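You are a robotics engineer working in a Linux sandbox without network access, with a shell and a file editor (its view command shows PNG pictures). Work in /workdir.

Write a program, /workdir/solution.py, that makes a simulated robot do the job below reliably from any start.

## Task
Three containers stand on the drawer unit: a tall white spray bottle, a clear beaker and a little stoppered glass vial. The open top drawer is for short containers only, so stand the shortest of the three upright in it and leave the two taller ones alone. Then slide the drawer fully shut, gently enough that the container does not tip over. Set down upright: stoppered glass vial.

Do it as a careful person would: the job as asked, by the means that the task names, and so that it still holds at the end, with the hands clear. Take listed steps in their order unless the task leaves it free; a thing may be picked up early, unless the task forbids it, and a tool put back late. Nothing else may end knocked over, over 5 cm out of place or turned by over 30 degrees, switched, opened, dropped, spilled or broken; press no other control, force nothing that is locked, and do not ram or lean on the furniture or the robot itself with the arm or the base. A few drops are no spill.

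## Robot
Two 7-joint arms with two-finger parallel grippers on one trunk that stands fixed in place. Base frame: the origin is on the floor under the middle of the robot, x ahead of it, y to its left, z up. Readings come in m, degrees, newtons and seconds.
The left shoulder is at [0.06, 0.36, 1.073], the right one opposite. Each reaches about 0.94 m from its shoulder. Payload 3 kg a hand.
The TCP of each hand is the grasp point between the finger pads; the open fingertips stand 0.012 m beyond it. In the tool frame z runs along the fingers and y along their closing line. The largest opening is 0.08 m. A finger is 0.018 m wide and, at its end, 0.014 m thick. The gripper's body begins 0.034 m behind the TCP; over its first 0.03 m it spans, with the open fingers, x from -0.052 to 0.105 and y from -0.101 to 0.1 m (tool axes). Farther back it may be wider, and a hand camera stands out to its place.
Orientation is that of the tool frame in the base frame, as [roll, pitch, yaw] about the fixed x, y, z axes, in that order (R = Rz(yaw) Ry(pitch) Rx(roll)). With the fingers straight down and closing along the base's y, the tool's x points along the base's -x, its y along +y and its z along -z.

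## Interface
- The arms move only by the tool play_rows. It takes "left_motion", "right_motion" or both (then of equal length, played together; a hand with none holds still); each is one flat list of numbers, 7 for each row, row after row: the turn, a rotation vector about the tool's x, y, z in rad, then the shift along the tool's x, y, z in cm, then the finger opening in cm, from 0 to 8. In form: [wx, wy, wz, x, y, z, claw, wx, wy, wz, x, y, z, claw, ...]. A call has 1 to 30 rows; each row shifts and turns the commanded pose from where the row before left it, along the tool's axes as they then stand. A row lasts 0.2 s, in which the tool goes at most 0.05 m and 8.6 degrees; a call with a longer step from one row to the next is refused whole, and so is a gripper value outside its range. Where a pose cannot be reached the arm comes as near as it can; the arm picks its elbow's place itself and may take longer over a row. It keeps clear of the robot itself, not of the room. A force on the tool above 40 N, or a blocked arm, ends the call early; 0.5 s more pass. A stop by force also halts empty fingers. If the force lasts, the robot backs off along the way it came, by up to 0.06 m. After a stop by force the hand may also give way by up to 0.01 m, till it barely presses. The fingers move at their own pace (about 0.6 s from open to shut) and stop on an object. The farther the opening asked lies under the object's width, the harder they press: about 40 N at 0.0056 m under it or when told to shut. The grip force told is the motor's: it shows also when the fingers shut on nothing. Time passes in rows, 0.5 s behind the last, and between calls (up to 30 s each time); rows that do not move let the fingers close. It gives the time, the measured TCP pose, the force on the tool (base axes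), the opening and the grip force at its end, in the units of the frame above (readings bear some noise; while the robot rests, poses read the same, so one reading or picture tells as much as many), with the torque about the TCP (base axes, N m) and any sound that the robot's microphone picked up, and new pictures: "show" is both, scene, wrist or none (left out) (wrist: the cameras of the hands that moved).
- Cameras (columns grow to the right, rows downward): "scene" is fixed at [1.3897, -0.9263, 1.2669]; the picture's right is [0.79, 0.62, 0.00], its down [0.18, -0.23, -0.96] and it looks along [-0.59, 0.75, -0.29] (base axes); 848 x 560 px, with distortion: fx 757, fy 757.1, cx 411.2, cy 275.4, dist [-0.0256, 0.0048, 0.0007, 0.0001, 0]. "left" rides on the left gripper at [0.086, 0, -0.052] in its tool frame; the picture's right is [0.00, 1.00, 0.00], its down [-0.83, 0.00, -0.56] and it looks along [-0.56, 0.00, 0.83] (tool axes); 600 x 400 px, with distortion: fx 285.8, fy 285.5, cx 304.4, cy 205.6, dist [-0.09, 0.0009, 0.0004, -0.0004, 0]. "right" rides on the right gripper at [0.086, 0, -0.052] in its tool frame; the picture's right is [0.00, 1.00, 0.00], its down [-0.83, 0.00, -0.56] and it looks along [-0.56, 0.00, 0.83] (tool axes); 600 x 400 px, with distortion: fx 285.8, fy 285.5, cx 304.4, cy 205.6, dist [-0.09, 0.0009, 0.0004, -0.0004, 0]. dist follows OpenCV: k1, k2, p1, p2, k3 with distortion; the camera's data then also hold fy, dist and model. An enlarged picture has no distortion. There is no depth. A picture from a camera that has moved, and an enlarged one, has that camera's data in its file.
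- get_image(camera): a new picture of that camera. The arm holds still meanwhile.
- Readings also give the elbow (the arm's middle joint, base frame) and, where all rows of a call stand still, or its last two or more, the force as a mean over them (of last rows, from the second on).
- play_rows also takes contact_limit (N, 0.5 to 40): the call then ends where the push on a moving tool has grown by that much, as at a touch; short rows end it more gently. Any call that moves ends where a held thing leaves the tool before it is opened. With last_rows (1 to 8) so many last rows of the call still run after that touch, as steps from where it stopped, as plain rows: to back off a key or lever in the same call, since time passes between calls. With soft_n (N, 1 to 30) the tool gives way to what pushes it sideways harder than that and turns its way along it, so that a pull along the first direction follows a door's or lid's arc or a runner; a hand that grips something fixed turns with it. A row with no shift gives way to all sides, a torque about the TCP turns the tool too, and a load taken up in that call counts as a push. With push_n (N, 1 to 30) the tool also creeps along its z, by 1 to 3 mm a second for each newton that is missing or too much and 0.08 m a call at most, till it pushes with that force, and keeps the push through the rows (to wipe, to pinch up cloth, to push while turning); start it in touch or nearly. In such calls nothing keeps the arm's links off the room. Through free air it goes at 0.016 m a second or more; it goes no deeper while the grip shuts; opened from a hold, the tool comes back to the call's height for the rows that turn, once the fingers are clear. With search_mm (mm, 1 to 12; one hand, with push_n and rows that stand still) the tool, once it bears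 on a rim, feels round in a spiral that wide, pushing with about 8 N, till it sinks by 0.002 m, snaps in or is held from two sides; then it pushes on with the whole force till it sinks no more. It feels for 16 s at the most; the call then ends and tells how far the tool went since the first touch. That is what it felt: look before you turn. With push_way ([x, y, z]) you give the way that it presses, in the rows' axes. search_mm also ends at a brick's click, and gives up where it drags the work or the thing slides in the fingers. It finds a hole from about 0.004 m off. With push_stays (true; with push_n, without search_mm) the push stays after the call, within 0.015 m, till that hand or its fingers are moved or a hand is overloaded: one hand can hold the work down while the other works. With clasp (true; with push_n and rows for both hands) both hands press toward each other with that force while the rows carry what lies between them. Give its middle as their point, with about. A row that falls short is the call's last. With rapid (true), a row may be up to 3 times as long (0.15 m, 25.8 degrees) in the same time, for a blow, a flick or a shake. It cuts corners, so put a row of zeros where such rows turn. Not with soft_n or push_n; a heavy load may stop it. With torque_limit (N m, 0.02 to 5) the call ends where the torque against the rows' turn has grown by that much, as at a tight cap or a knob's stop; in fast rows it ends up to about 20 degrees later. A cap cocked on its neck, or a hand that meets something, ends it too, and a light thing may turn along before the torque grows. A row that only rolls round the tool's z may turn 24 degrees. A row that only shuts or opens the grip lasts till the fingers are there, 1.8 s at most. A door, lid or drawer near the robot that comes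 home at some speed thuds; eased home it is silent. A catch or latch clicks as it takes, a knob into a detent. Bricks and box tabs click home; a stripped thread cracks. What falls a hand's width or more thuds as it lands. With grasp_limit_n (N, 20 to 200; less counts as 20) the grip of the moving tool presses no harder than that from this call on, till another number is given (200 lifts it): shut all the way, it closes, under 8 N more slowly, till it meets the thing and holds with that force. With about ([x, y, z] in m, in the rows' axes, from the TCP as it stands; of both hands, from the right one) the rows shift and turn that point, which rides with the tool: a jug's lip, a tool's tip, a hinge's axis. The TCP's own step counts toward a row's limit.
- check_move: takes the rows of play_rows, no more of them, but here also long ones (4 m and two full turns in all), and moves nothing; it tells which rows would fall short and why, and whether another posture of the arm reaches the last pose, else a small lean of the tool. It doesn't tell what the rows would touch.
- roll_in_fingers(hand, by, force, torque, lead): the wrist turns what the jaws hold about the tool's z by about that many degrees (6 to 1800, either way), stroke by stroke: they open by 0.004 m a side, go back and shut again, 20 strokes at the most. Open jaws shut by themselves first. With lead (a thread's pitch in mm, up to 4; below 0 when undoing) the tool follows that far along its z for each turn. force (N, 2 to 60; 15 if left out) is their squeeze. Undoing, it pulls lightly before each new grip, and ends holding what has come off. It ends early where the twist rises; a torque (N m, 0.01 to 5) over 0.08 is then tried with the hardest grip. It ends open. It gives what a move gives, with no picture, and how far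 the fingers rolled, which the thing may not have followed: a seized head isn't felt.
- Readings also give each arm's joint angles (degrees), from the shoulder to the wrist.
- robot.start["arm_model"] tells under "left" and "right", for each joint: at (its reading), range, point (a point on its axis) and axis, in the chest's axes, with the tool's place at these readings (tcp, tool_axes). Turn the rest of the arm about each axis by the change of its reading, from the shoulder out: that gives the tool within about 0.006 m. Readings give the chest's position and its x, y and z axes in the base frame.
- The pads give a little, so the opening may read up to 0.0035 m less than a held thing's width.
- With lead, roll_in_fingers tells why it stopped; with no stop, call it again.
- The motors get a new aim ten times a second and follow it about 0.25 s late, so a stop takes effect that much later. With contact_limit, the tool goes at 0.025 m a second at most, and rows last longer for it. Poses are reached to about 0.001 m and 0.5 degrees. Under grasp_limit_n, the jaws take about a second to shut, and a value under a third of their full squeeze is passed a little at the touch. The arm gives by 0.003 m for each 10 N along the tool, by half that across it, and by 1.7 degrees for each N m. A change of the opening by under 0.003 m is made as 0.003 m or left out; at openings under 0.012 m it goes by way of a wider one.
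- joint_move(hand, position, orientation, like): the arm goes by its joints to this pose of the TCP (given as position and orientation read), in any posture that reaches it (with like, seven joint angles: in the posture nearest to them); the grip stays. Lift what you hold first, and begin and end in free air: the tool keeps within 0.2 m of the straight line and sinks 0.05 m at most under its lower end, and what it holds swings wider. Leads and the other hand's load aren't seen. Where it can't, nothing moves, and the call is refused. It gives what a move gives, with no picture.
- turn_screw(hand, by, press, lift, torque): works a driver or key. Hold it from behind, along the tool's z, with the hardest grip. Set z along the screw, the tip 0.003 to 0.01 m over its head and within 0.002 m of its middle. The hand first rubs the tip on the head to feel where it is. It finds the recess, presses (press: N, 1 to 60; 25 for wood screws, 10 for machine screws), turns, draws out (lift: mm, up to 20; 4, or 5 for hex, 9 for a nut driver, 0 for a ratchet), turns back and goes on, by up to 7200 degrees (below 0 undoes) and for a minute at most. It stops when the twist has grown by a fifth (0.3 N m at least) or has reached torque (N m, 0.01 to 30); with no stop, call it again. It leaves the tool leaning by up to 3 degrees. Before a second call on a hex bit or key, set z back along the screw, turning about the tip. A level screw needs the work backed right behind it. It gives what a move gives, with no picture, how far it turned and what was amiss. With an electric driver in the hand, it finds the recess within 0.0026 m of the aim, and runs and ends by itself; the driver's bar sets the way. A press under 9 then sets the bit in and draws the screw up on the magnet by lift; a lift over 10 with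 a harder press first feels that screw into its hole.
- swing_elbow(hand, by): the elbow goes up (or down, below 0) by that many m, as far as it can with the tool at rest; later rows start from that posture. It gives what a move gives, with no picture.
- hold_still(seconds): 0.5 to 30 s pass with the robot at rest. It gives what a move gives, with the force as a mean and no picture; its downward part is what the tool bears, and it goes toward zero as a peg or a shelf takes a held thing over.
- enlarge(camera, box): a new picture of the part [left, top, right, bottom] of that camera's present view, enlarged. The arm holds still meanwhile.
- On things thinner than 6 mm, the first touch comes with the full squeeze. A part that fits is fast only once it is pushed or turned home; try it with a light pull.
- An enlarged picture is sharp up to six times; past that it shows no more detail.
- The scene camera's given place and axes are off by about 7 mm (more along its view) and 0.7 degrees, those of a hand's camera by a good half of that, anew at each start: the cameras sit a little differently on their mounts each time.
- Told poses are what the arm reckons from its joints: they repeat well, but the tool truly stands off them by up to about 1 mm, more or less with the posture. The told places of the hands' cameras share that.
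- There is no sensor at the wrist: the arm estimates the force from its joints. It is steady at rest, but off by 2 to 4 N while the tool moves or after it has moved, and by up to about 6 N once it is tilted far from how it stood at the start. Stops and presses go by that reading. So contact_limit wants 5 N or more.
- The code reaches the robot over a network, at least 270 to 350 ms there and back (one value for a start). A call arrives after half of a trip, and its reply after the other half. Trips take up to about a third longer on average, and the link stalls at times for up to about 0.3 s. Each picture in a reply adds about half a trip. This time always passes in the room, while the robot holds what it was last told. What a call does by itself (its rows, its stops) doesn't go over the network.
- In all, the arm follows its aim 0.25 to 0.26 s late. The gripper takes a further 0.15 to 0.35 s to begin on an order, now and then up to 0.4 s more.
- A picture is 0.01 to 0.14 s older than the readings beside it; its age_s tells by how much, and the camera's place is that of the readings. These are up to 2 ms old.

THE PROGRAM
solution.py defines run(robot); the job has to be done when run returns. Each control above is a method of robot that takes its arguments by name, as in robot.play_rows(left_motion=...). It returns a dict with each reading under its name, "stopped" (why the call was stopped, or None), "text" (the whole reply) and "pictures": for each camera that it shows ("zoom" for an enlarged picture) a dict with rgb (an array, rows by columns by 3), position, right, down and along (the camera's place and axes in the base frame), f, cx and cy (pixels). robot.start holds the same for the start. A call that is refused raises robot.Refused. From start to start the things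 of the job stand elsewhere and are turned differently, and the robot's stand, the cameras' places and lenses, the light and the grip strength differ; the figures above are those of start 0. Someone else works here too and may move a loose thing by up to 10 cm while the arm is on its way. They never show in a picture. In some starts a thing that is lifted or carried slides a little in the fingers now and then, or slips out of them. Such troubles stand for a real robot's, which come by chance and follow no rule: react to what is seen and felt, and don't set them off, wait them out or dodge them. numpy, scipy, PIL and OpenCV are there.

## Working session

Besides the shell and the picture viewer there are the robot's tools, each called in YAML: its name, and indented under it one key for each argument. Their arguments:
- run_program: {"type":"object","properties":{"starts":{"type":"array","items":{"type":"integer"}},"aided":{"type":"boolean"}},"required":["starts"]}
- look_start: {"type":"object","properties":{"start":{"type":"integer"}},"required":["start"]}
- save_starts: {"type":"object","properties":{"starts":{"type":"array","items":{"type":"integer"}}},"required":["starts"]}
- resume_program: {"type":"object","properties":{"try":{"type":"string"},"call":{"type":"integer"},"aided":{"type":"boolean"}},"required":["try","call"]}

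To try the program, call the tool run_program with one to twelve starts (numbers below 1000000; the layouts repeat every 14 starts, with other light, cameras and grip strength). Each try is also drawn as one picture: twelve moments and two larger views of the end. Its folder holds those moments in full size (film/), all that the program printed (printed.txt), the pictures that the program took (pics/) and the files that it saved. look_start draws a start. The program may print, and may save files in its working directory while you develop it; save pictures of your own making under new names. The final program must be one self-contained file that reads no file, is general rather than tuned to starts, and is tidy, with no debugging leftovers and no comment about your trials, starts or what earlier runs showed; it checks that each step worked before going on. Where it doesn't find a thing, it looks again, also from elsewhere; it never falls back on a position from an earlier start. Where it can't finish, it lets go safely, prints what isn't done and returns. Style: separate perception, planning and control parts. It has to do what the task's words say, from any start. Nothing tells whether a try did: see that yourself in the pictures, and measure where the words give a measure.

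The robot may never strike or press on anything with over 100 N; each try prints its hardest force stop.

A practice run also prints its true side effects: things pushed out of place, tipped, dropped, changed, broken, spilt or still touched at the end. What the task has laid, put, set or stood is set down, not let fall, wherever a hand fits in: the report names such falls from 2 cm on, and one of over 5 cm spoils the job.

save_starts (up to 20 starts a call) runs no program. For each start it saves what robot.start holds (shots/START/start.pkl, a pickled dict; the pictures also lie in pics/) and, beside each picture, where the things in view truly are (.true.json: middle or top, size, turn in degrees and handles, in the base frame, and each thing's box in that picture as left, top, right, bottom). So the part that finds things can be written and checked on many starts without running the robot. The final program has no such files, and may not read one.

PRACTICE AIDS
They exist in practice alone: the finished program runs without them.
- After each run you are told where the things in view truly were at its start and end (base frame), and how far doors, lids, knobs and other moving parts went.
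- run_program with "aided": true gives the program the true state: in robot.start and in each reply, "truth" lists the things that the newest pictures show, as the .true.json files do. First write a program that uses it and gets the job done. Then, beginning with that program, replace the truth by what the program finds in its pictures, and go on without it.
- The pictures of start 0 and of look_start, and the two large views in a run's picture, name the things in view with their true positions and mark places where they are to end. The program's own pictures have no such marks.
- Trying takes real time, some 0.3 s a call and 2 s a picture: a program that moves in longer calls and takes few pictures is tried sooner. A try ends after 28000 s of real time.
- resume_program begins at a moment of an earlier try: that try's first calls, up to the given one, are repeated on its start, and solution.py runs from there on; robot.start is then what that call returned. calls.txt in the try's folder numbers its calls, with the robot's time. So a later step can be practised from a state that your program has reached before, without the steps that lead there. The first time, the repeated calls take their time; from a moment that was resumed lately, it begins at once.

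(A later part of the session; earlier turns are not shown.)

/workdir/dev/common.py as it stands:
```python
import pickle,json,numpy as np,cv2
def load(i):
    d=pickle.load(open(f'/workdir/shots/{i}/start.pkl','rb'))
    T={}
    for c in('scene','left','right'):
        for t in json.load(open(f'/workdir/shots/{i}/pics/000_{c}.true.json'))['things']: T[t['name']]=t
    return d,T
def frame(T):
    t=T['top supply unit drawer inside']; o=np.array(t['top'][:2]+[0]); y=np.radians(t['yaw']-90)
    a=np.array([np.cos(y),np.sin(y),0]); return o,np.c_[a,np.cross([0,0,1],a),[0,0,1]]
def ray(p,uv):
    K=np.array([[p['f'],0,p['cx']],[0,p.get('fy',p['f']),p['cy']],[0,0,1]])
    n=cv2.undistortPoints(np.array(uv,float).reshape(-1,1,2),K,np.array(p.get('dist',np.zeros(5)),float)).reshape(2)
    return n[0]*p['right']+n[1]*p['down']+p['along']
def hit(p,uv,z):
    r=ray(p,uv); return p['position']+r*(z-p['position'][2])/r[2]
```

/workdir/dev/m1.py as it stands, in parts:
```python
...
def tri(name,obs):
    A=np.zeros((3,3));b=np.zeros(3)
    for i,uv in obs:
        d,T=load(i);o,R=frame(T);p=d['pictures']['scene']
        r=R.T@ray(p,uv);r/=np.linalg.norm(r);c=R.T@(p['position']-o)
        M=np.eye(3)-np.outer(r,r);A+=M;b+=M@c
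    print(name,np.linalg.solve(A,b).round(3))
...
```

View /workdir/runs/003_start0/film.png

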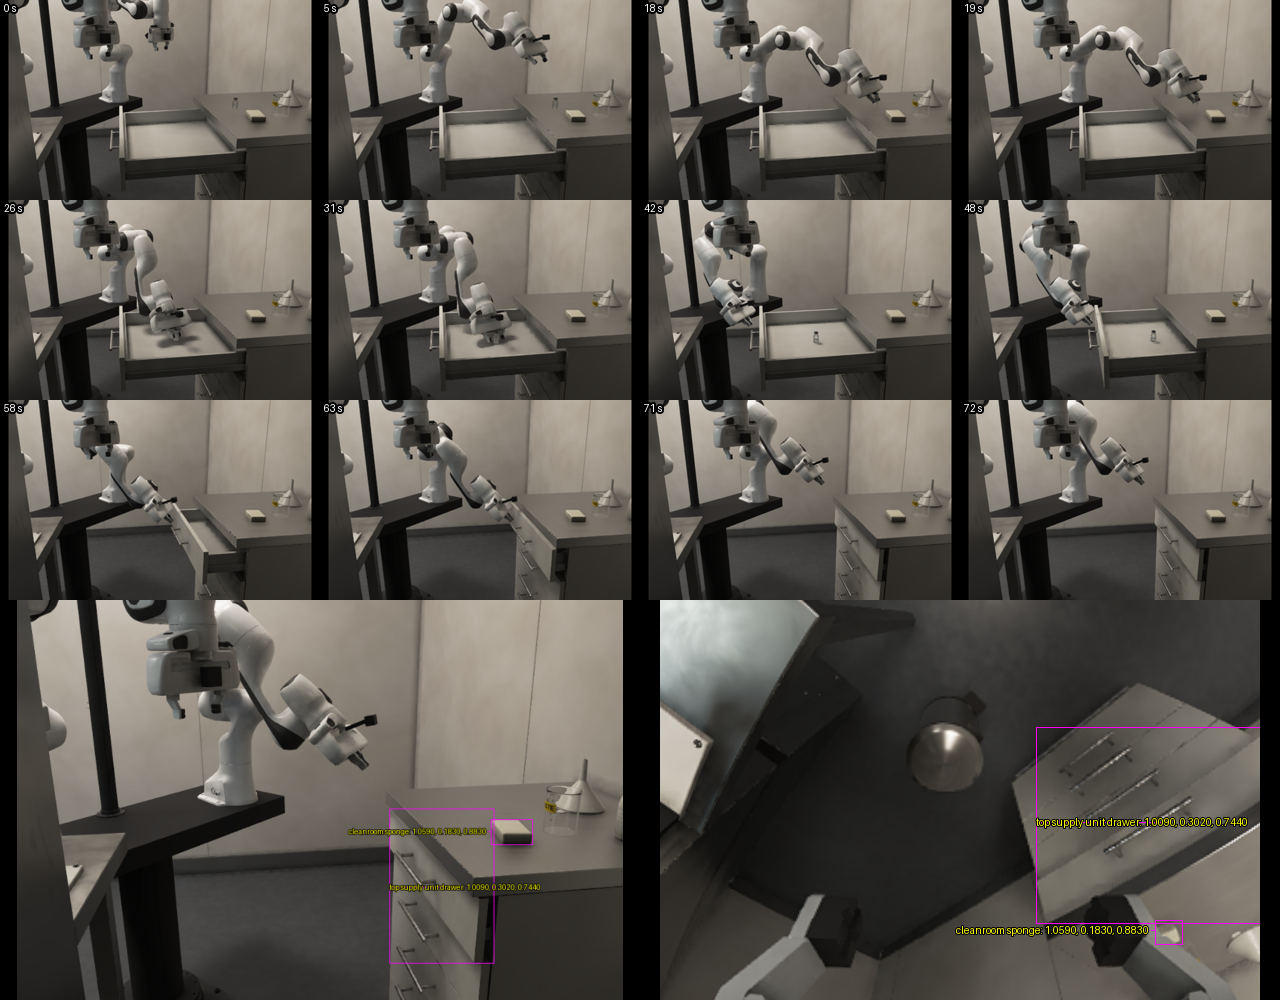

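```bash
cd /workdir/runs/003_start0; cat pics/006_zoom.json; python3 -c "
import pickle,cv2,numpy as np
L=pickle.load(open('log.pkl','rb'))
ims=[]
for tag,r in L:
    for c,p in r['pictures'].items():
        if c=='scene' or tag in('low','open','above','end','lift'): continue
        print(tag,c,p['rgb'].shape)
        im=cv2.resize(p['rgb'][...,::-1].copy(),(600,400)); cv2.putText(im,tag,(5,25),0,.8,(0,0,255),2); ims.append(im)
while len(ims)%3: ims.append(ims[0]*0)
cv2.imwrite('/workdir/v/a.png',np.vstack([np.hstack(ims[i:i+3]) for i in range(0,len(ims),3)]))
print(L[0][1].keys()); print(L[2][1]['text'])
"; grep -v -E "^(left|right|chest|t:| t )" printed.txt | cut -c1-300
```

```text
{"position": [0.9272, 0.2671, 1.0853], "right": [-0.1096, -0.994, -0.0015], "down": [-0.9886, 0.1092, -0.104], "along": [0.1036, -0.0099, -0.9946], "f": 551.2, "cx": 308.7, "cy": 209.2, "age_s": 0.104}far left (400, 600, 3)
mid left (400, 600, 3)
zoom zoom (396, 600, 3)
near left (400, 600, 3)
at left (400, 600, 3)
held left (400, 600, 3)
over left (400, 600, 3)
down left (400, 600, 3)
back left (400, 600, 3)
up left (400, 600, 3)
front left (400, 600, 3)
shut left (400, 600, 3)
dict_keys(['stopped', 'text', 'taken', 'truth', 'pictures'])
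1.93 times; it has an f, cx and cy of its own
[{'name': 'stoppered vial', 'centre': [0.935, 0.267, 0.894], 'size': [0.025, 0.025, 0.048], 'yaw': -135.0, 'tilt': 0, 'foot_top_z': [0.87, 0.918]}, {'name': 'top supply unit drawer inside', 'top': [0.75, 0.043, 0.728], 'size': [0.511, 0.456], 'yaw': -45.0}, {'name': 'top supply unit drawer', 'centre
jm t 5.2 [0.8395, 0.2773, 1.089] [-179.8, -40.2, -6.5] F [-1.3, 0.1, -0.8] w 0.08 0.1 q [-3.0, 26.4, 10.0, 95.4, -10.2, 18.6, -173.6] None
{'position': array([0.9272, 0.2671, 1.0853]), 'right': array([-0.1096, -0.994 , -0.0015]), 'down': array([-0.9886,  0.1092, -0.104 ]), 'along': array([ 0.1036, -0.0099, -0.9946]), 'f': 551.2, 'cx': 308.7, 'cy': 209.2, 'age_s': 0.104, 'rgb': (396, 600, 3)}
1.93 times; it has an f, cx and cy of its own
stopped in row 10 (left hand): the force on the tool changed by as much as was asked; the commanded pose now lies on the row's line, as far along as the tool got
stopped in row 8 (left hand): the force on the tool changed by as much as was asked; the commanded pose now lies on the row's line, as far along as the tool got
```

View /workdir/v/a.png

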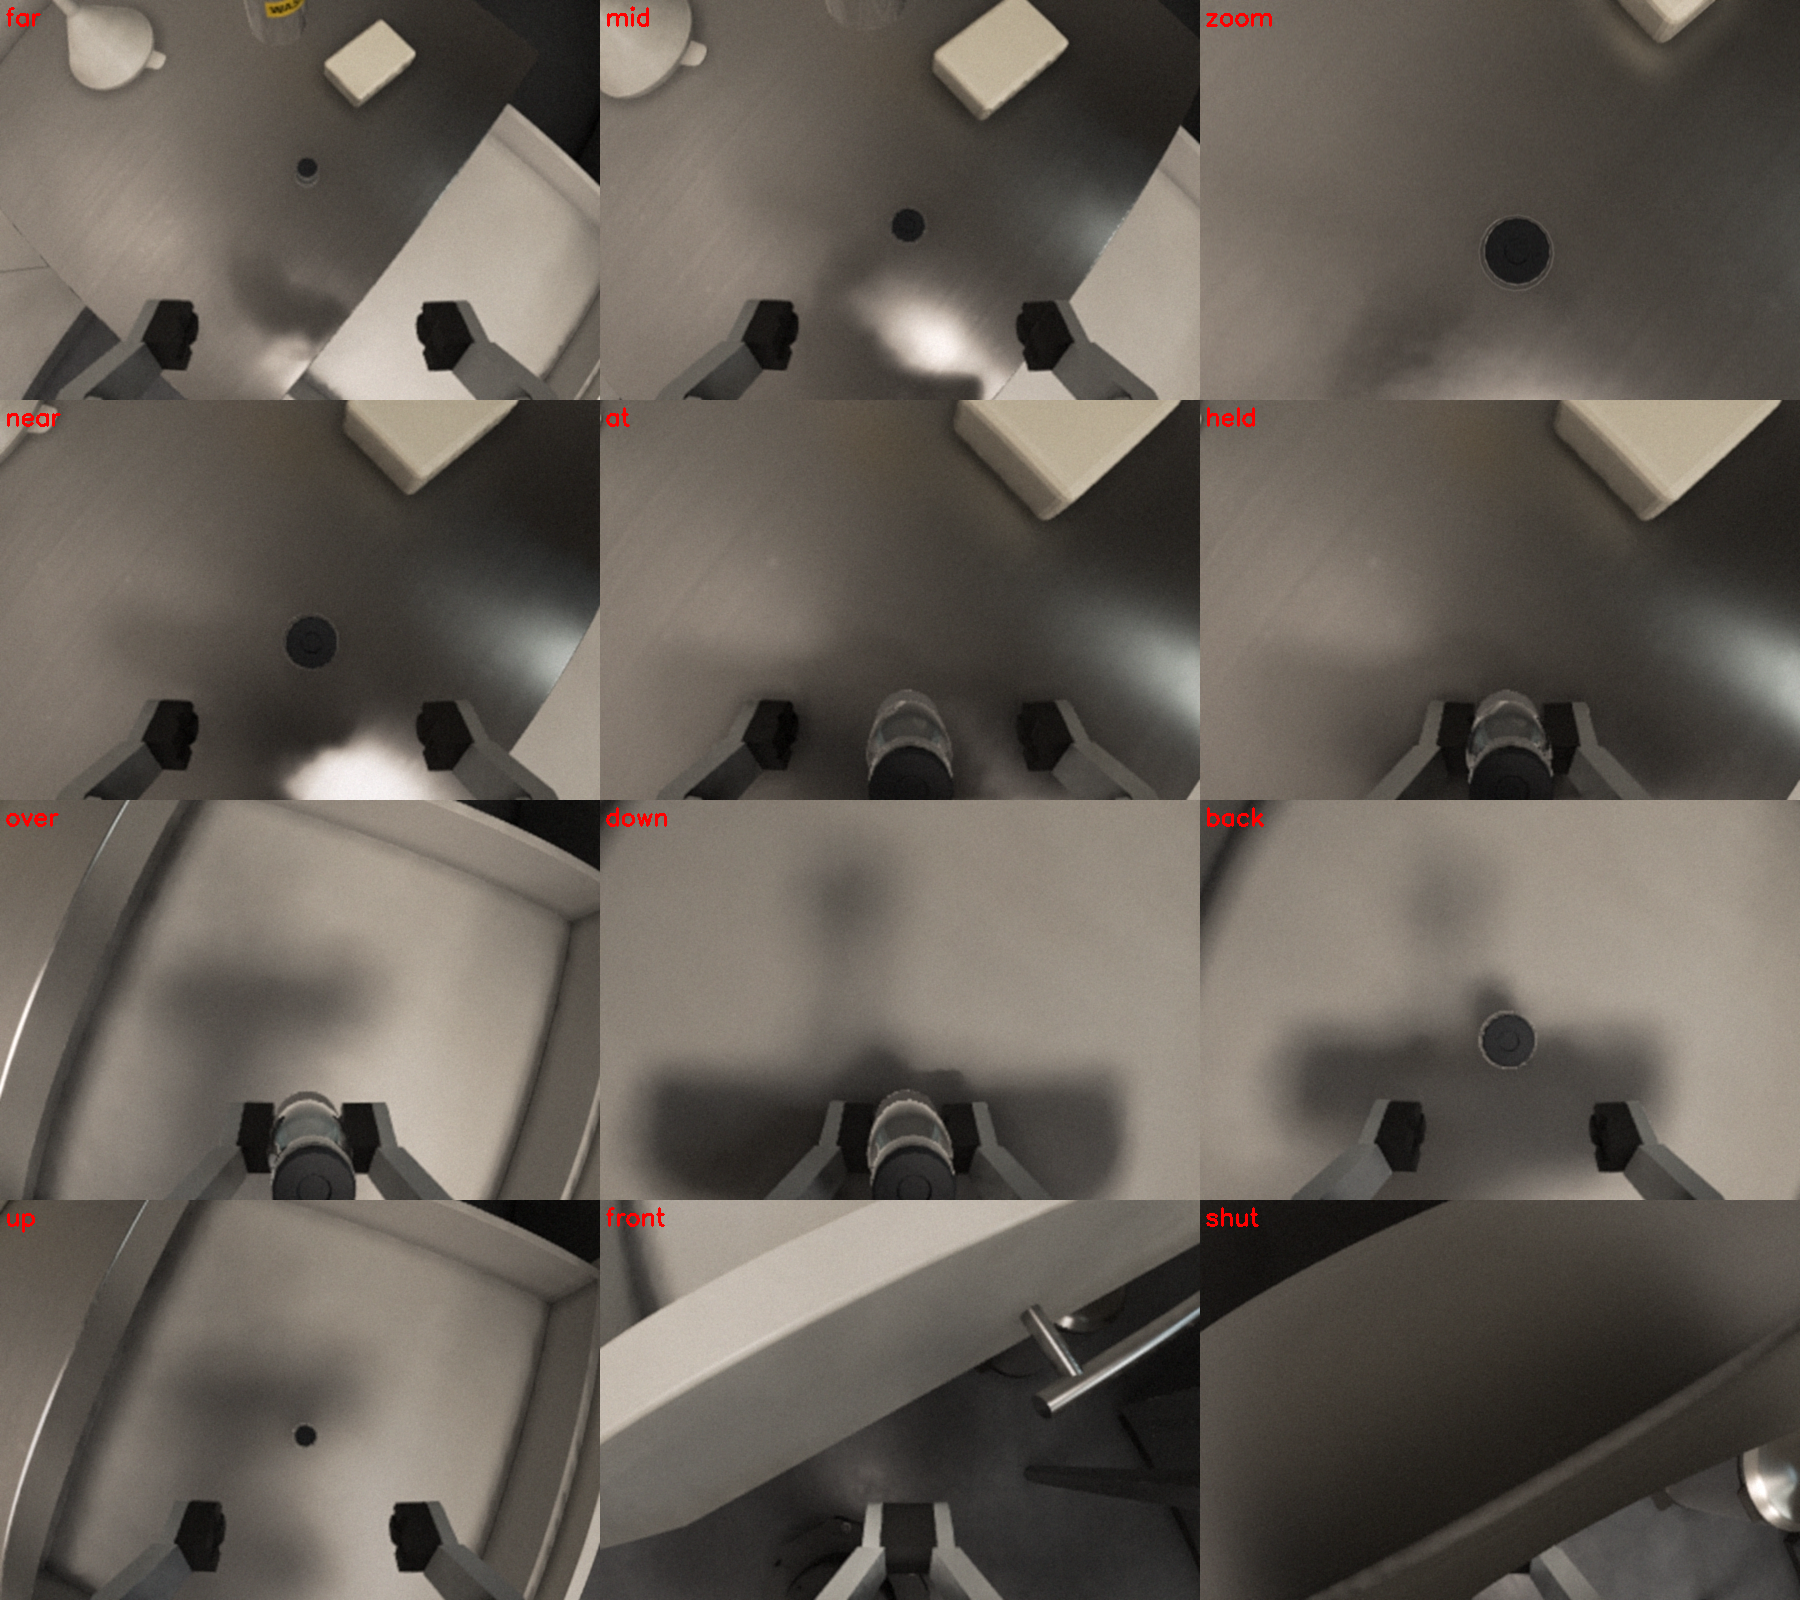

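```bash
cd /workdir/dev; cat > m2.py <<'E'
from common import *
def segs(p):
    g=cv2.cvtColor(p['rgb'],cv2.COLOR_RGB2GRAY).astype(np.float32)
    g=np.log(cv2.GaussianBlur(g,(0,0),.8)+12); g=np.clip((g-g.min())/(g.max()-g.min())*255,0,255).astype(np.uint8)
    L=cv2.createLineSegmentDetector(cv2.LSD_REFINE_STD,.8,.6,1.2).detect(g)[0].reshape(-1,2,2)
    L=L[np.linalg.norm(L[:,0]-L[:,1],axis=1)>18]
    return np.array([[ray(p,e) for e in s] for s in L])
# cross sections: (a,z) for lines along b ; (b,z) for lines along a
S=1400
accA=np.zeros((int(.28*S),int(1.2*S)),np.float32);accB=np.zeros_like(accA)
items=[]
for i in range(40):
    d,T=load(i);o,R=frame(T)
    for c in('left','right'): items.append((d['pictures'][c],o,R))
d,T=load(0);o,R=frame(T)
for tag,r in pickle.load(open('/workdir/runs/003_start0/log.pkl','rb')):
    if 'left' in r['pictures'] and tag not in('shut','end'): items.append((r['pictures']['left'],o,R))
for p,o,R in items:
    c=R.T@(p['position']-o)
    for r in segs(p)@R:
        if (r[:,2]>-.05).any(): continue
        q=c+r*((.8-c[2])/r[:,2:]); e=q[1]-q[0]; l=np.linalg.norm(e); m=r.mean(0)
        for k,acc,off in((0,accA,.85),(1,accB,.6)):
            if abs(e[k])/l<.04 and (abs(q.mean(0)[1])<.35 if k==0 else -.8<q.mean(0)[0]<.3):
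                pts=[c+m*(z-c[2])/m[2] for z in(.62,.9)]
                t=np.zeros(acc.shape,np.uint8); cv2.line(t,*[(int((x[k]+off)*S),int((.9-x[2])*S)) for x in pts],1,2); acc+=t*min(l,.3)
out=[]
for acc,off in((accA,.85),(accB,.6)):
    acc=cv2.GaussianBlur(acc,(0,0),2.5)
    mx=(acc==cv2.dilate(acc,np.ones((15,15))))&(acc>.25*acc.max())
    print(sorted([(round(float(x/S-off),3),round(float(.9-y/S),3),round(float(acc[y,x]),1)) for y,x in zip(*np.nonzero(mx))],key=lambda t:-t[2])[:22])
    im=cv2.applyColorMap((255*(acc/acc.max())**.7).astype(np.uint8),cv2.COLORMAP_INFERNO)
    for x in np.arange(-.8,.6,.1): cv2.putText(im,'|%.1f'%x,(int((x+off)*S),385),0,.4,(255,255,255))
    out.append(im)
cv2.imwrite('/workdir/v/a.png',np.vstack(out))
E
python3 m2.py; cat >> m1.py <<'E'
tri('bench',[(0,(153,327)),(3,(140,311)),(6,(124,322)),(7,(132,296)),(8,(96,294)),(12,(106,286)),(2,(600,483)),(13,(553,493)),(14,(628,487)),(4,(652,313)),(5,(640,290))])
tri('wall back L top',[(2,(418,304)),(13,(463,283)),(14,(386,281)),(15,(377,290))])
tri('floor BL',[(0,(553,338)),(3,(535,296)),(8,(562,315)),(12,(576,339)),(2,(423,341)),(13,(474,323)),(14,(396,318)),(15,(390,326)),(16,(580,323))])
E
python3 m1.py | tail -3
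```

```text
[(-0.155, 0.87, 7.4), (0.242, 0.825, 5.9), (0.261, 0.825, 5.0), (-0.138, 0.883, 4.5), (0.215, 0.737, 4.2), (0.218, 0.753, 4.1), (0.221, 0.727, 4.1), (0.234, 0.794, 4.0), (0.244, 0.864, 3.7), (0.225, 0.741, 3.6), (0.261, 0.689, 3.6), (0.223, 0.767, 3.5), (0.238, 0.701, 3.5), (0.253, 0.669, 3.5), (-0.12, 0.894, 3.0), (0.261, 0.801, 3.0), (0.235, 0.727, 3.0), (0.271, 0.745, 2.9), (-0.154, 0.835, 2.8), (-0.161, 0.828, 2.8), (0.261, 0.784, 2.8), (0.251, 0.642, 2.8)]
[(0.269, 0.8, 5.3), (-0.303, 0.846, 4.5), (-0.279, 0.775, 4.4), (-0.306, 0.879, 4.2), (-0.294, 0.821, 4.1), (-0.268, 0.799, 4.1), (-0.276, 0.763, 4.1), (-0.262, 0.782, 4.0), (-0.256, 0.708, 3.5), (-0.256, 0.798, 3.4), (-0.261, 0.716, 3.4), (-0.291, 0.74, 3.2), (-0.261, 0.694, 3.2), (-0.246, 0.714, 3.1), (-0.24, 0.731, 3.0), (-0.248, 0.724, 3.0), (-0.281, 0.818, 2.8), (-0.26, 0.813, 2.8), (-0.251, 0.754, 2.7), (-0.251, 0.737, 2.6), (-0.256, 0.674, 2.6), (-0.304, 0.717, 2.5)]
bench [0.476 0.104 0.917]
wall back L top [-0.315 -0.291  0.764]
floor BL [-0.23  -0.246  0.726]
```

View /workdir/v/a.png

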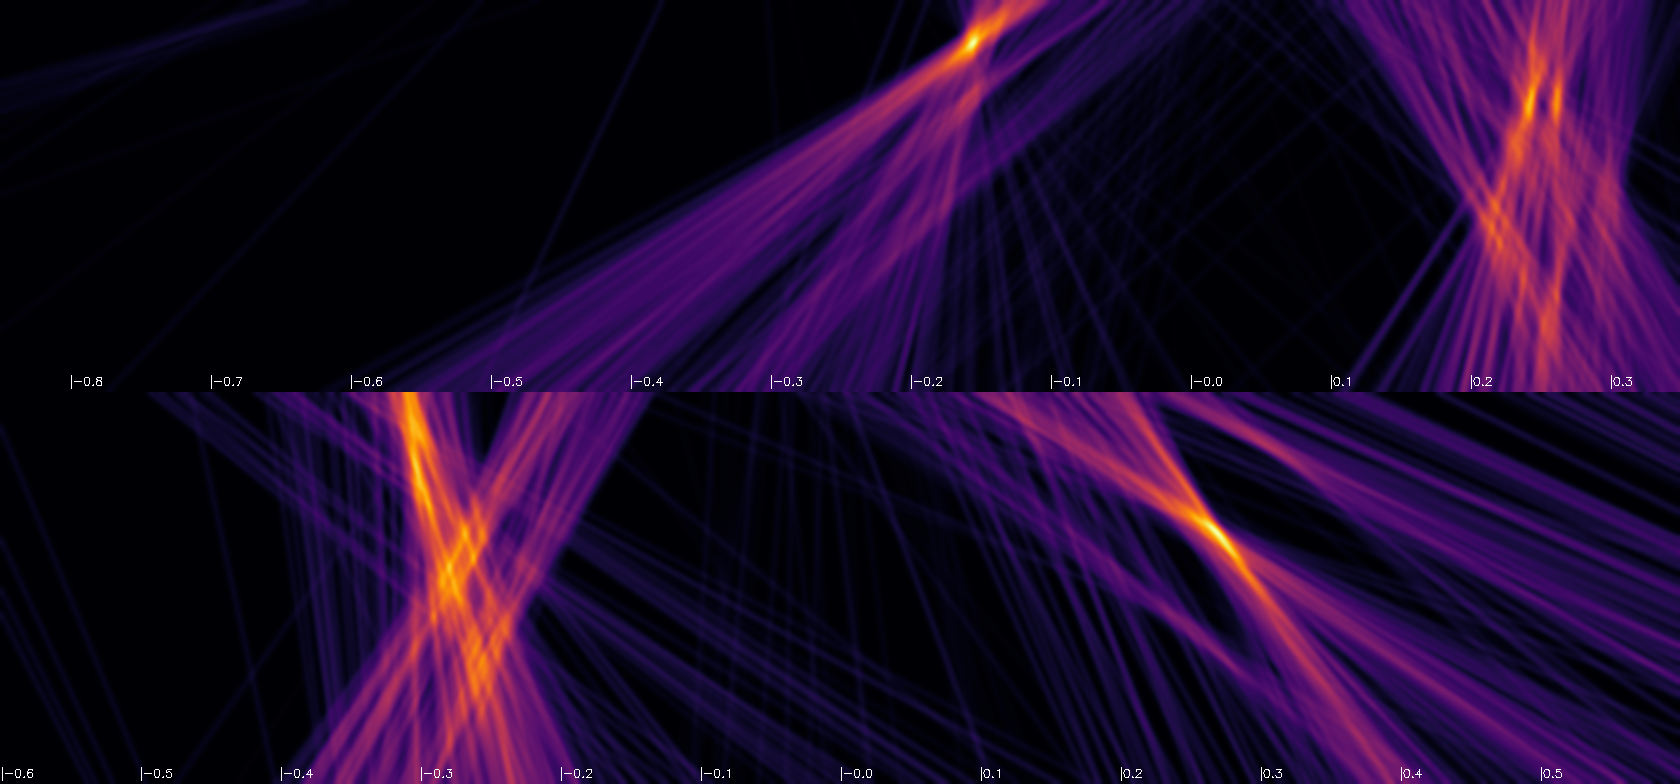

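```bash
cd /workdir/dev; mkdir -p parts; cat > parts/a_head.py <<'E'
"""Stand the stoppered vial in the open top drawer, then ease the drawer shut.

Parts: the shapes of the things, perception, planning, control and the job itself.
Lengths are in metres and angles in radians, unless a name says otherwise.
"""
import itertools
from dataclasses import dataclass, replace

import cv2
import numpy as np
from scipy import ndimage
from scipy.spatial.transform import Rotation

# ======================================================================================
# Shapes
# ======================================================================================

UP = np.array([0.0, 0.0, 1.0])

WORKTOP_Z, WORKTOP_HALF_WIDTH, WORKTOP_DEPTH, WORKTOP_THICKNESS = 0.870, 0.305, 0.60, 0.04
OVERHANG = 0.029                     # of the worktop over the face of the shut drawer
TRAVEL = 0.445                       # of the drawer on its runners
PANEL_Z, PANEL_HALF_WIDTH, PANEL_THICKNESS, PANEL_HEIGHT = 0.826, 0.297, 0.019, 0.165
WALL_Z, WALL_THICKNESS = 0.800, 0.0135
FLOOR_Z, INSIDE_HALF_WIDTH, INSIDE_DEPTH = 0.728, 0.2555, 0.456
HANDLE_Z, HANDLE_HALF_WIDTH, HANDLE_REACH = 0.761, 0.105, 0.042

VIAL_RADIUS, VIAL_HEIGHT, STOPPER_RADIUS = 0.012, 0.051, 0.0095


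def level(heading):
    """The horizontal unit vector with this heading."""
    return np.array([np.cos(heading), np.sin(heading), 0.0])


def heading_of(vector):
    return float(np.arctan2(vector[1], vector[0]))


def at_height(point, z):
    return np.array([point[0], point[1], z])


@dataclass(frozen=True)
class Unit:
    """The drawer unit. Its frame lies on the floor under the middle of the worktop's front
    edge; the axes are `out` (the way the drawer opens), `across` and up."""
    origin: np.ndarray
    heading: float
    opening: float
    support: float = 0.0             # length of the edges seen that bear this pose out

    @property
    def out(self):
        return level(self.heading)

    @property
    def axes(self):
        return np.column_stack([self.out, np.cross(UP, self.out), UP])

    @property
    def face(self):
        """How far the drawer's face stands out from the worktop's edge."""
        return self.opening - OVERHANG

    @property
    def inner_front(self):
        return self.face - PANEL_THICKNESS - WALL_THICKNESS

    def to_base(self, out, across, z):
        return self.origin + self.axes @ np.array([out, across, z])

    def to_local(self, points):
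        return (np.asarray(points) - self.origin) @ self.axes

E
cat > parts/b_unit.py <<'E'

# ======================================================================================
# Perception
# ======================================================================================

class View:
    """One picture with its camera."""

    def __init__(self, picture):
        self.rgb = np.asarray(picture["rgb"], np.uint8)
        self.position = np.asarray(picture["position"], float)
        self.axes = np.array([picture["right"], picture["down"], picture["along"]], float)
        self.lens = np.array([[picture["f"], 0, picture["cx"]],
                              [0, picture.get("fy", picture["f"]), picture["cy"]], [0, 0, 1]], float)
        self.distortion = np.asarray(picture.get("dist", np.zeros(5)), float)
        grey = self.rgb.astype(np.float32).mean(axis=2)
        self.shade = np.log(cv2.GaussianBlur(grey, (0, 0), 0.8) + 12)

    def rays(self, pixels):
        pixels = np.asarray(pixels, float)
        flat = cv2.undistortPointsIter(pixels.reshape(-1, 1, 2), self.lens, self.distortion, None, None,
                                       (cv2.TERM_CRITERIA_COUNT, 30, 0)).reshape(pixels.shape)
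        return flat @ self.axes[:2] + self.axes[2]

    def on_plane(self, rays, z):
        """Where the rays meet the level plane at height z."""
        return self.position + rays * (z - self.position[2]) / rays[..., 2:]

    def project(self, points):
        """The pixels of the points, and which of them lie in the picture."""
        local = (np.asarray(points) - self.position) @ self.axes.T
        depth = np.maximum(local[..., 2], 1e-3)
        x, y = local[..., 0] / depth, local[..., 1] / depth
        k1, k2, p1, p2, k3 = self.distortion
        r2 = np.minimum(x * x + y * y, 3.0)
        radial = 1 + r2 * (k1 + r2 * (k2 + r2 * k3))
        u = self.lens[0, 0] * (x * radial + 2 * p1 * x * y + p2 * (r2 + 2 * x * x)) + self.lens[0, 2]
        v = self.lens[1, 1] * (y * radial + 2 * p2 * x * y + p1 * (r2 + 2 * y * y)) + self.lens[1, 2]
        rows, columns = self.shade.shape
        inside = (local[..., 2] > 0.01) & (r2 < 3.0) & (u >= 0) & (u <= columns - 1) & (v >= 0) & (v <= rows - 1)
        return np.stack([u, v], axis=-1), inside

    def straight_edges(self):
        """Straight edges under the horizon, each as the two rays through its ends."""
        stretched = cv2.normalize(self.shade, None, 0, 255, cv2.NORM_MINMAX).astype(np.uint8)
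        found = cv2.createLineSegmentDetector(cv2.LSD_REFINE_STD, 0.8, 0.6, 1.2).detect(stretched)[0]
        ends = np.zeros((0, 2, 2)) if found is None else found.reshape(-1, 2, 2)
        ends = ends[np.linalg.norm(ends[:, 0] - ends[:, 1], axis=1) > 16]
        if not len(ends):
            return np.zeros((0, 2, 3))
        rays = self.rays(ends)
        return rays[(rays[..., 2] < -0.08).all(axis=1)]


# Level edges of the furniture: height, the axis they run along (0 out, 1 across), their place on
# the other axis, their span, and their weight. The drawer's are counted from its face.
_RIM = (-0.41, -PANEL_THICKNESS)
DRAWER_EDGES = (
    [(PANEL_Z, 1, place, (-PANEL_HALF_WIDTH, PANEL_HALF_WIDTH), 1.0) for place in (0.0, -PANEL_THICKNESS)]
    + [(WALL_Z, 0, side * (INSIDE_HALF_WIDTH + WALL_THICKNESS), _RIM, 1.0) for side in (-1, 1)]
    + [(WALL_Z, 0, side * INSIDE_HALF_WIDTH, _RIM, 0.5) for side in (-1, 1)]
    + [(HANDLE_Z, 1, HANDLE_REACH - 0.007, (-HANDLE_HALF_WIDTH, HANDLE_HALF_WIDTH), 0.5)])
WORKTOP_EDGES = (
    [(WORKTOP_Z, 1, 0.0, (-WORKTOP_HALF_WIDTH, WORKTOP_HALF_WIDTH), 1.5)]
    + [(WORKTOP_Z - WORKTOP_THICKNESS, 1, 0.0, (-WORKTOP_HALF_WIDTH, WORKTOP_HALF_WIDTH), 0.5)]
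    + [(WORKTOP_Z, 0, side * WORKTOP_HALF_WIDTH, (-WORKTOP_DEPTH, 0.0), 1.0) for side in (-1, 1)])


def edge_votes(view, rays, edges, frame, grids, blur):
    """For each place (out, across) on the grids: how much of the edges the view shows there."""
    votes = np.zeros((len(grids[0]), len(grids[1])))
    for z, run, place, (begin, end), weight in edges:
        ends = frame.to_local(view.on_plane(rays, z))
        extent = np.abs(ends[:, 1] - ends[:, 0])
        ends = ends[extent[:, 1 - run] < 0.08 * extent[:, run]]
        along, beside = np.sort(ends[..., run], axis=1), ends[..., 1 - run]
        overlap = np.minimum(along[:, 1:], grids[run] + end) - np.maximum(along[:, :1], grids[run] + begin)
        excess = along[:, 1:] - along[:, :1] - overlap
        covered = np.maximum(overlap - excess, 0)
        miss = beside[..., None] - (grids[1 - run] + place)
        near = np.exp(-0.5 * (miss ** 2).mean(axis=1) / blur ** 2)
        length = np.minimum(covered.T @ near, end - begin)
        votes += weight * (length if run == 0 else length.T)
    return votes


def search_unit(sightings, centre, headings, reach, cell, openings):
    """The best pose of the unit round `centre`. A sighting is (view, its edges, its error)."""
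    count = round(reach / cell)
    grid = np.arange(-count, count + 1) * cell
    shifts = np.arange(round((openings[1] - openings[0]) / cell) + 1)
    face_grid = np.arange(-count, count + len(shifts)) * cell + openings[0] - OVERHANG
    best = Unit(centre, 0.0, 0.0)
    for heading in headings:
        frame = Unit(centre, heading, 0.0)
        worktop, drawer = 0.0, 0.0
        for view, rays, error in sightings:
            slack = 1 + 2 * int(error / cell)
            blur = max(0.7 * cell, 0.004, 0.4 * error)
            worktop += ndimage.maximum_filter(edge_votes(view, rays, WORKTOP_EDGES, frame, (grid, grid), blur), slack)
            drawer += ndimage.maximum_filter(edge_votes(view, rays, DRAWER_EDGES, frame, (face_grid, grid), blur), slack)
        slid = np.lib.stride_tricks.sliding_window_view(drawer, len(shifts), axis=0)
        total = worktop + slid.max(axis=2)
        i, j = np.unravel_index(total.argmax(), total.shape)
        if total[i, j] > best.support:
            opening = openings[0] + cell * slid[i, j].argmax()
            best = Unit(frame.to_base(grid[i], grid[j], 0.0), heading, opening, total[i, j])
    return best


def find_unit(scene_views, hand_views):
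    """Looks for the unit with its open drawer anywhere before the robot."""
    sightings = ([(view, view.straight_edges(), 0.025) for view in scene_views]
                 + [(view, view.straight_edges(), 0.0) for view in hand_views])
    return search_unit(sightings, np.array([0.6, 0.0, 0.0]), np.radians(np.arange(0.5, 360, 2.0)),
                       1.0, 0.012, (0.6 * TRAVEL, TRAVEL + 0.01))


def refine_unit(unit, hand_views):
    """Sharpens a rough pose of the unit with the hands' cameras."""
    sightings = [(view, view.straight_edges(), 0.0) for view in hand_views]
    return search_unit(sightings, unit.origin, unit.heading + np.radians(np.arange(-4, 4.1, 0.25)),
                       0.08, 0.002, (0.6 * TRAVEL, TRAVEL + 0.006))

E
cat > t_unit.py <<'E'
from common import *
import time,sys
exec(open('parts/a_head.py').read()+open('parts/b_unit.py').read())
for i in range(40):
    d,T=load(i);o,R=frame(T);V={c:View(p) for c,p in d['pictures'].items()}
    t=time.time();u=find_unit([V['scene']],[V['left'],V['right']]);t=time.time()-t
    f=lambda u:'%s yaw %6.1f open %.3f sup %.2f'%(((u.origin-o)@R+[.155,0,0])[:2].round(3),(np.degrees(u.heading-heading_of(R[:,0]))+180)%360-180,u.opening,u.support)
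    s=[(V[c],V[c].straight_edges(),.025*(c=='scene')) for c in V]
    w=search_unit(s,np.array([.6,0,0]),heading_of(R[:,0])+np.radians([88,90,92,178,180,182,268,270,272]),1,.012,(.6*TRAVEL,TRAVEL+.01))
    print(i,f(u),'alt %.2f'%w.support,'|',f(refine_unit(u,[V['left'],V['right']])),'%.1fs'%t)
E
OPENBLAS_NUM_THREADS=1 python3 t_unit.py
```

```text
0 [ 0.004 -0.001] yaw   -0.5 open 0.447 sup 6.32 alt 5.09 | [ 0.    -0.001] yaw   -0.2 open 0.449 sup 3.35 1.8s
1 [ 0.001 -0.002] yaw   -0.5 open 0.423 sup 6.21 alt 4.38 | [ 0.001 -0.002] yaw    0.5 open 0.447 sup 2.57 1.8s
2 [ 0.003 -0.002] yaw   -0.5 open 0.435 sup 7.54 alt 5.36 | [0.003 0.004] yaw   -0.2 open 0.441 sup 2.95 1.8s
3 [0.001 0.001] yaw    1.5 open 0.447 sup 7.23 alt 6.04 | [-0.001  0.005] yaw   -0.2 open 0.451 sup 3.34 1.9s
4 [ 0.004 -0.001] yaw   -0.5 open 0.435 sup 8.63 alt 7.33 | [0.    0.001] yaw    0.2 open 0.447 sup 3.70 1.9s
5 [ 0.004 -0.001] yaw   -0.5 open 0.435 sup 7.45 alt 5.32 | [0.002 0.005] yaw   -0.2 open 0.439 sup 3.08 1.7s
6 [-0.001 -0.005] yaw   -0.5 open 0.423 sup 6.94 alt 5.68 | [ 0.001 -0.003] yaw   -0.2 open 0.443 sup 2.64 1.6s
7 [-0.003 -0.003] yaw   -0.5 open 0.447 sup 6.30 alt 4.56 | [0.001 0.001] yaw   -0.2 open 0.449 sup 2.47 1.8s
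8 [-0.001 -0.005] yaw   -0.5 open 0.435 sup 8.37 alt 6.88 | [ 0.001 -0.005] yaw    0.2 open 0.439 sup 3.63 2.0s
9 [ 0.007 -0.002] yaw    0.5 open 0.435 sup 5.77 alt 4.80 | [0.005 0.002] yaw   -0.2 open 0.437 sup 2.86 1.9s
10 [0.004 0.011] yaw   -0.5 open 0.435 sup 6.45 alt 5.39 | [0.002 0.009] yaw    0.2 open 0.445 sup 2.49 1.7s
11 [-0.003  0.009] yaw   -0.5 open 0.447 sup 5.47 alt 3.68 | [0.001 0.009] yaw    0.0 open 0.445 sup 2.79 2.0s
12 [ 0.004 -0.001] yaw   -0.5 open 0.435 sup 8.53 alt 7.05 | [ 0.    -0.001] yaw   -0.2 open 0.443 sup 4.30 1.9s
13 [-0.003 -0.003] yaw   -0.5 open 0.447 sup 8.03 alt 4.99 | [-0.003  0.001] yaw   -0.2 open 0.449 sup 2.85 1.9s
14 [-0.008 -0.001] yaw   -0.5 open 0.447 sup 8.72 alt 5.78 | [-0.004 -0.001] yaw    0.2 open 0.451 sup 3.70 1.7s
15 [-0.002 -0.009] yaw    1.5 open 0.447 sup 8.02 alt 5.51 | [ 0.002 -0.003] yaw    0.5 open 0.445 sup 3.09 2.0s
16 [ 0.003 -0.002] yaw   -0.5 open 0.423 sup 6.57 alt 4.75 | [0.001 0.   ] yaw    0.0 open 0.447 sup 3.19 1.9s
17 [0.001 0.001] yaw    1.5 open 0.447 sup 7.59 alt 6.54 | [0.009 0.001] yaw    0.5 open 0.437 sup 3.55 1.9s
18 [ 0.004 -0.001] yaw   -0.5 open 0.447 sup 7.54 alt 5.97 | [ 0.002 -0.001] yaw   -0.5 open 0.447 sup 3.31 2.0s
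19 [ 0.004 -0.001] yaw   -0.5 open 0.435 sup 7.98 alt 6.27 | [0.004 0.003] yaw   -0.2 open 0.441 sup 4.29 2.0s
20 [-0.001 -0.005] yaw   -0.5 open 0.435 sup 7.69 alt 4.92 | [-0.001 -0.001] yaw    0.0 open 0.443 sup 3.21 1.9s
21 [-0.003 -0.003] yaw   -0.5 open 0.423 sup 6.13 alt 4.78 | [-0.003 -0.003] yaw    0.0 open 0.427 sup 2.29 1.8s
22 [-0.001 -0.005] yaw   -0.5 open 0.447 sup 8.04 alt 5.89 | [-0.005 -0.003] yaw    0.0 open 0.451 sup 3.60 2.0s
23 [ 0.019 -0.002] yaw    0.5 open 0.423 sup 6.19 alt 4.40 | [ 0.003 -0.008] yaw    0.0 open 0.447 sup 2.82 2.0s
24 [0.004 0.011] yaw   -0.5 open 0.435 sup 8.01 alt 5.63 | [-0.004  0.009] yaw   -0.5 open 0.449 sup 3.81 2.1s
25 [-0.003 -0.003] yaw   -0.5 open 0.447 sup 8.87 alt 6.39 | [-0.003 -0.001] yaw    0.0 open 0.449 sup 4.17 1.8s
26 [ 0.004 -0.001] yaw   -0.5 open 0.435 sup 8.25 alt 5.56 | [-0.004 -0.001] yaw    0.5 open 0.447 sup 4.22 1.7s
27 [-0.003 -0.003] yaw   -0.5 open 0.447 sup 7.82 alt 5.48 | [-0.003  0.005] yaw   -0.5 open 0.451 sup 2.95 1.7s
28 [ 0.004 -0.001] yaw   -0.5 open 0.447 sup 7.36 alt 5.84 | [-0.002  0.003] yaw   -0.2 open 0.451 sup 2.89 2.0s
29 [ 0.001 -0.002] yaw   -0.5 open 0.435 sup 8.88 alt 7.03 | [0.001 0.   ] yaw   -0.2 open 0.441 sup 3.79 2.0s
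30 [-0.009 -0.001] yaw   -0.5 open 0.459 sup 7.96 alt 6.46 | [-0.005  0.001] yaw    0.0 open 0.449 sup 4.11 1.8s
31 [ 0.004 -0.001] yaw   -0.5 open 0.447 sup 9.69 alt 7.62 | [0.004 0.001] yaw    0.0 open 0.445 sup 4.75 1.6s
32 [-0.008 -0.001] yaw   -0.5 open 0.447 sup 7.01 alt 5.96 | [-0.002 -0.003] yaw    0.2 open 0.447 sup 2.94 1.2s
33 [ 0.004 -0.001] yaw   -0.5 open 0.435 sup 8.26 alt 6.09 | [-0.004 -0.007] yaw   -0.2 open 0.445 sup 3.85 1.2s
34 [-0.001  0.007] yaw   -0.5 open 0.435 sup 8.40 alt 6.23 | [-0.005  0.001] yaw    0.0 open 0.445 sup 4.14 1.6s
35 [-0.003 -0.003] yaw   -0.5 open 0.435 sup 6.62 alt 5.65 | [-0.001  0.001] yaw   -0.5 open 0.435 sup 2.36 1.9s
36 [ 0.011 -0.005] yaw   -0.5 open 0.435 sup 7.94 alt 5.77 | [ 0.003 -0.001] yaw    0.0 open 0.443 sup 3.18 1.9s
37 [-0.005 -0.002] yaw    0.5 open 0.447 sup 7.78 alt 6.07 | [-0.001 -0.008] yaw    0.0 open 0.449 sup 2.94 1.8s
38 [ 0.004 -0.001] yaw   -0.5 open 0.447 sup 9.07 alt 6.82 | [0.004 0.003] yaw   -0.2 open 0.443 sup 4.32 1.8s
39 [-0.003  0.009] yaw   -0.5 open 0.447 sup 5.82 alt 4.48 | [ 0.001 -0.005] yaw    0.0 open 0.445 sup 2.67 1.8s
```

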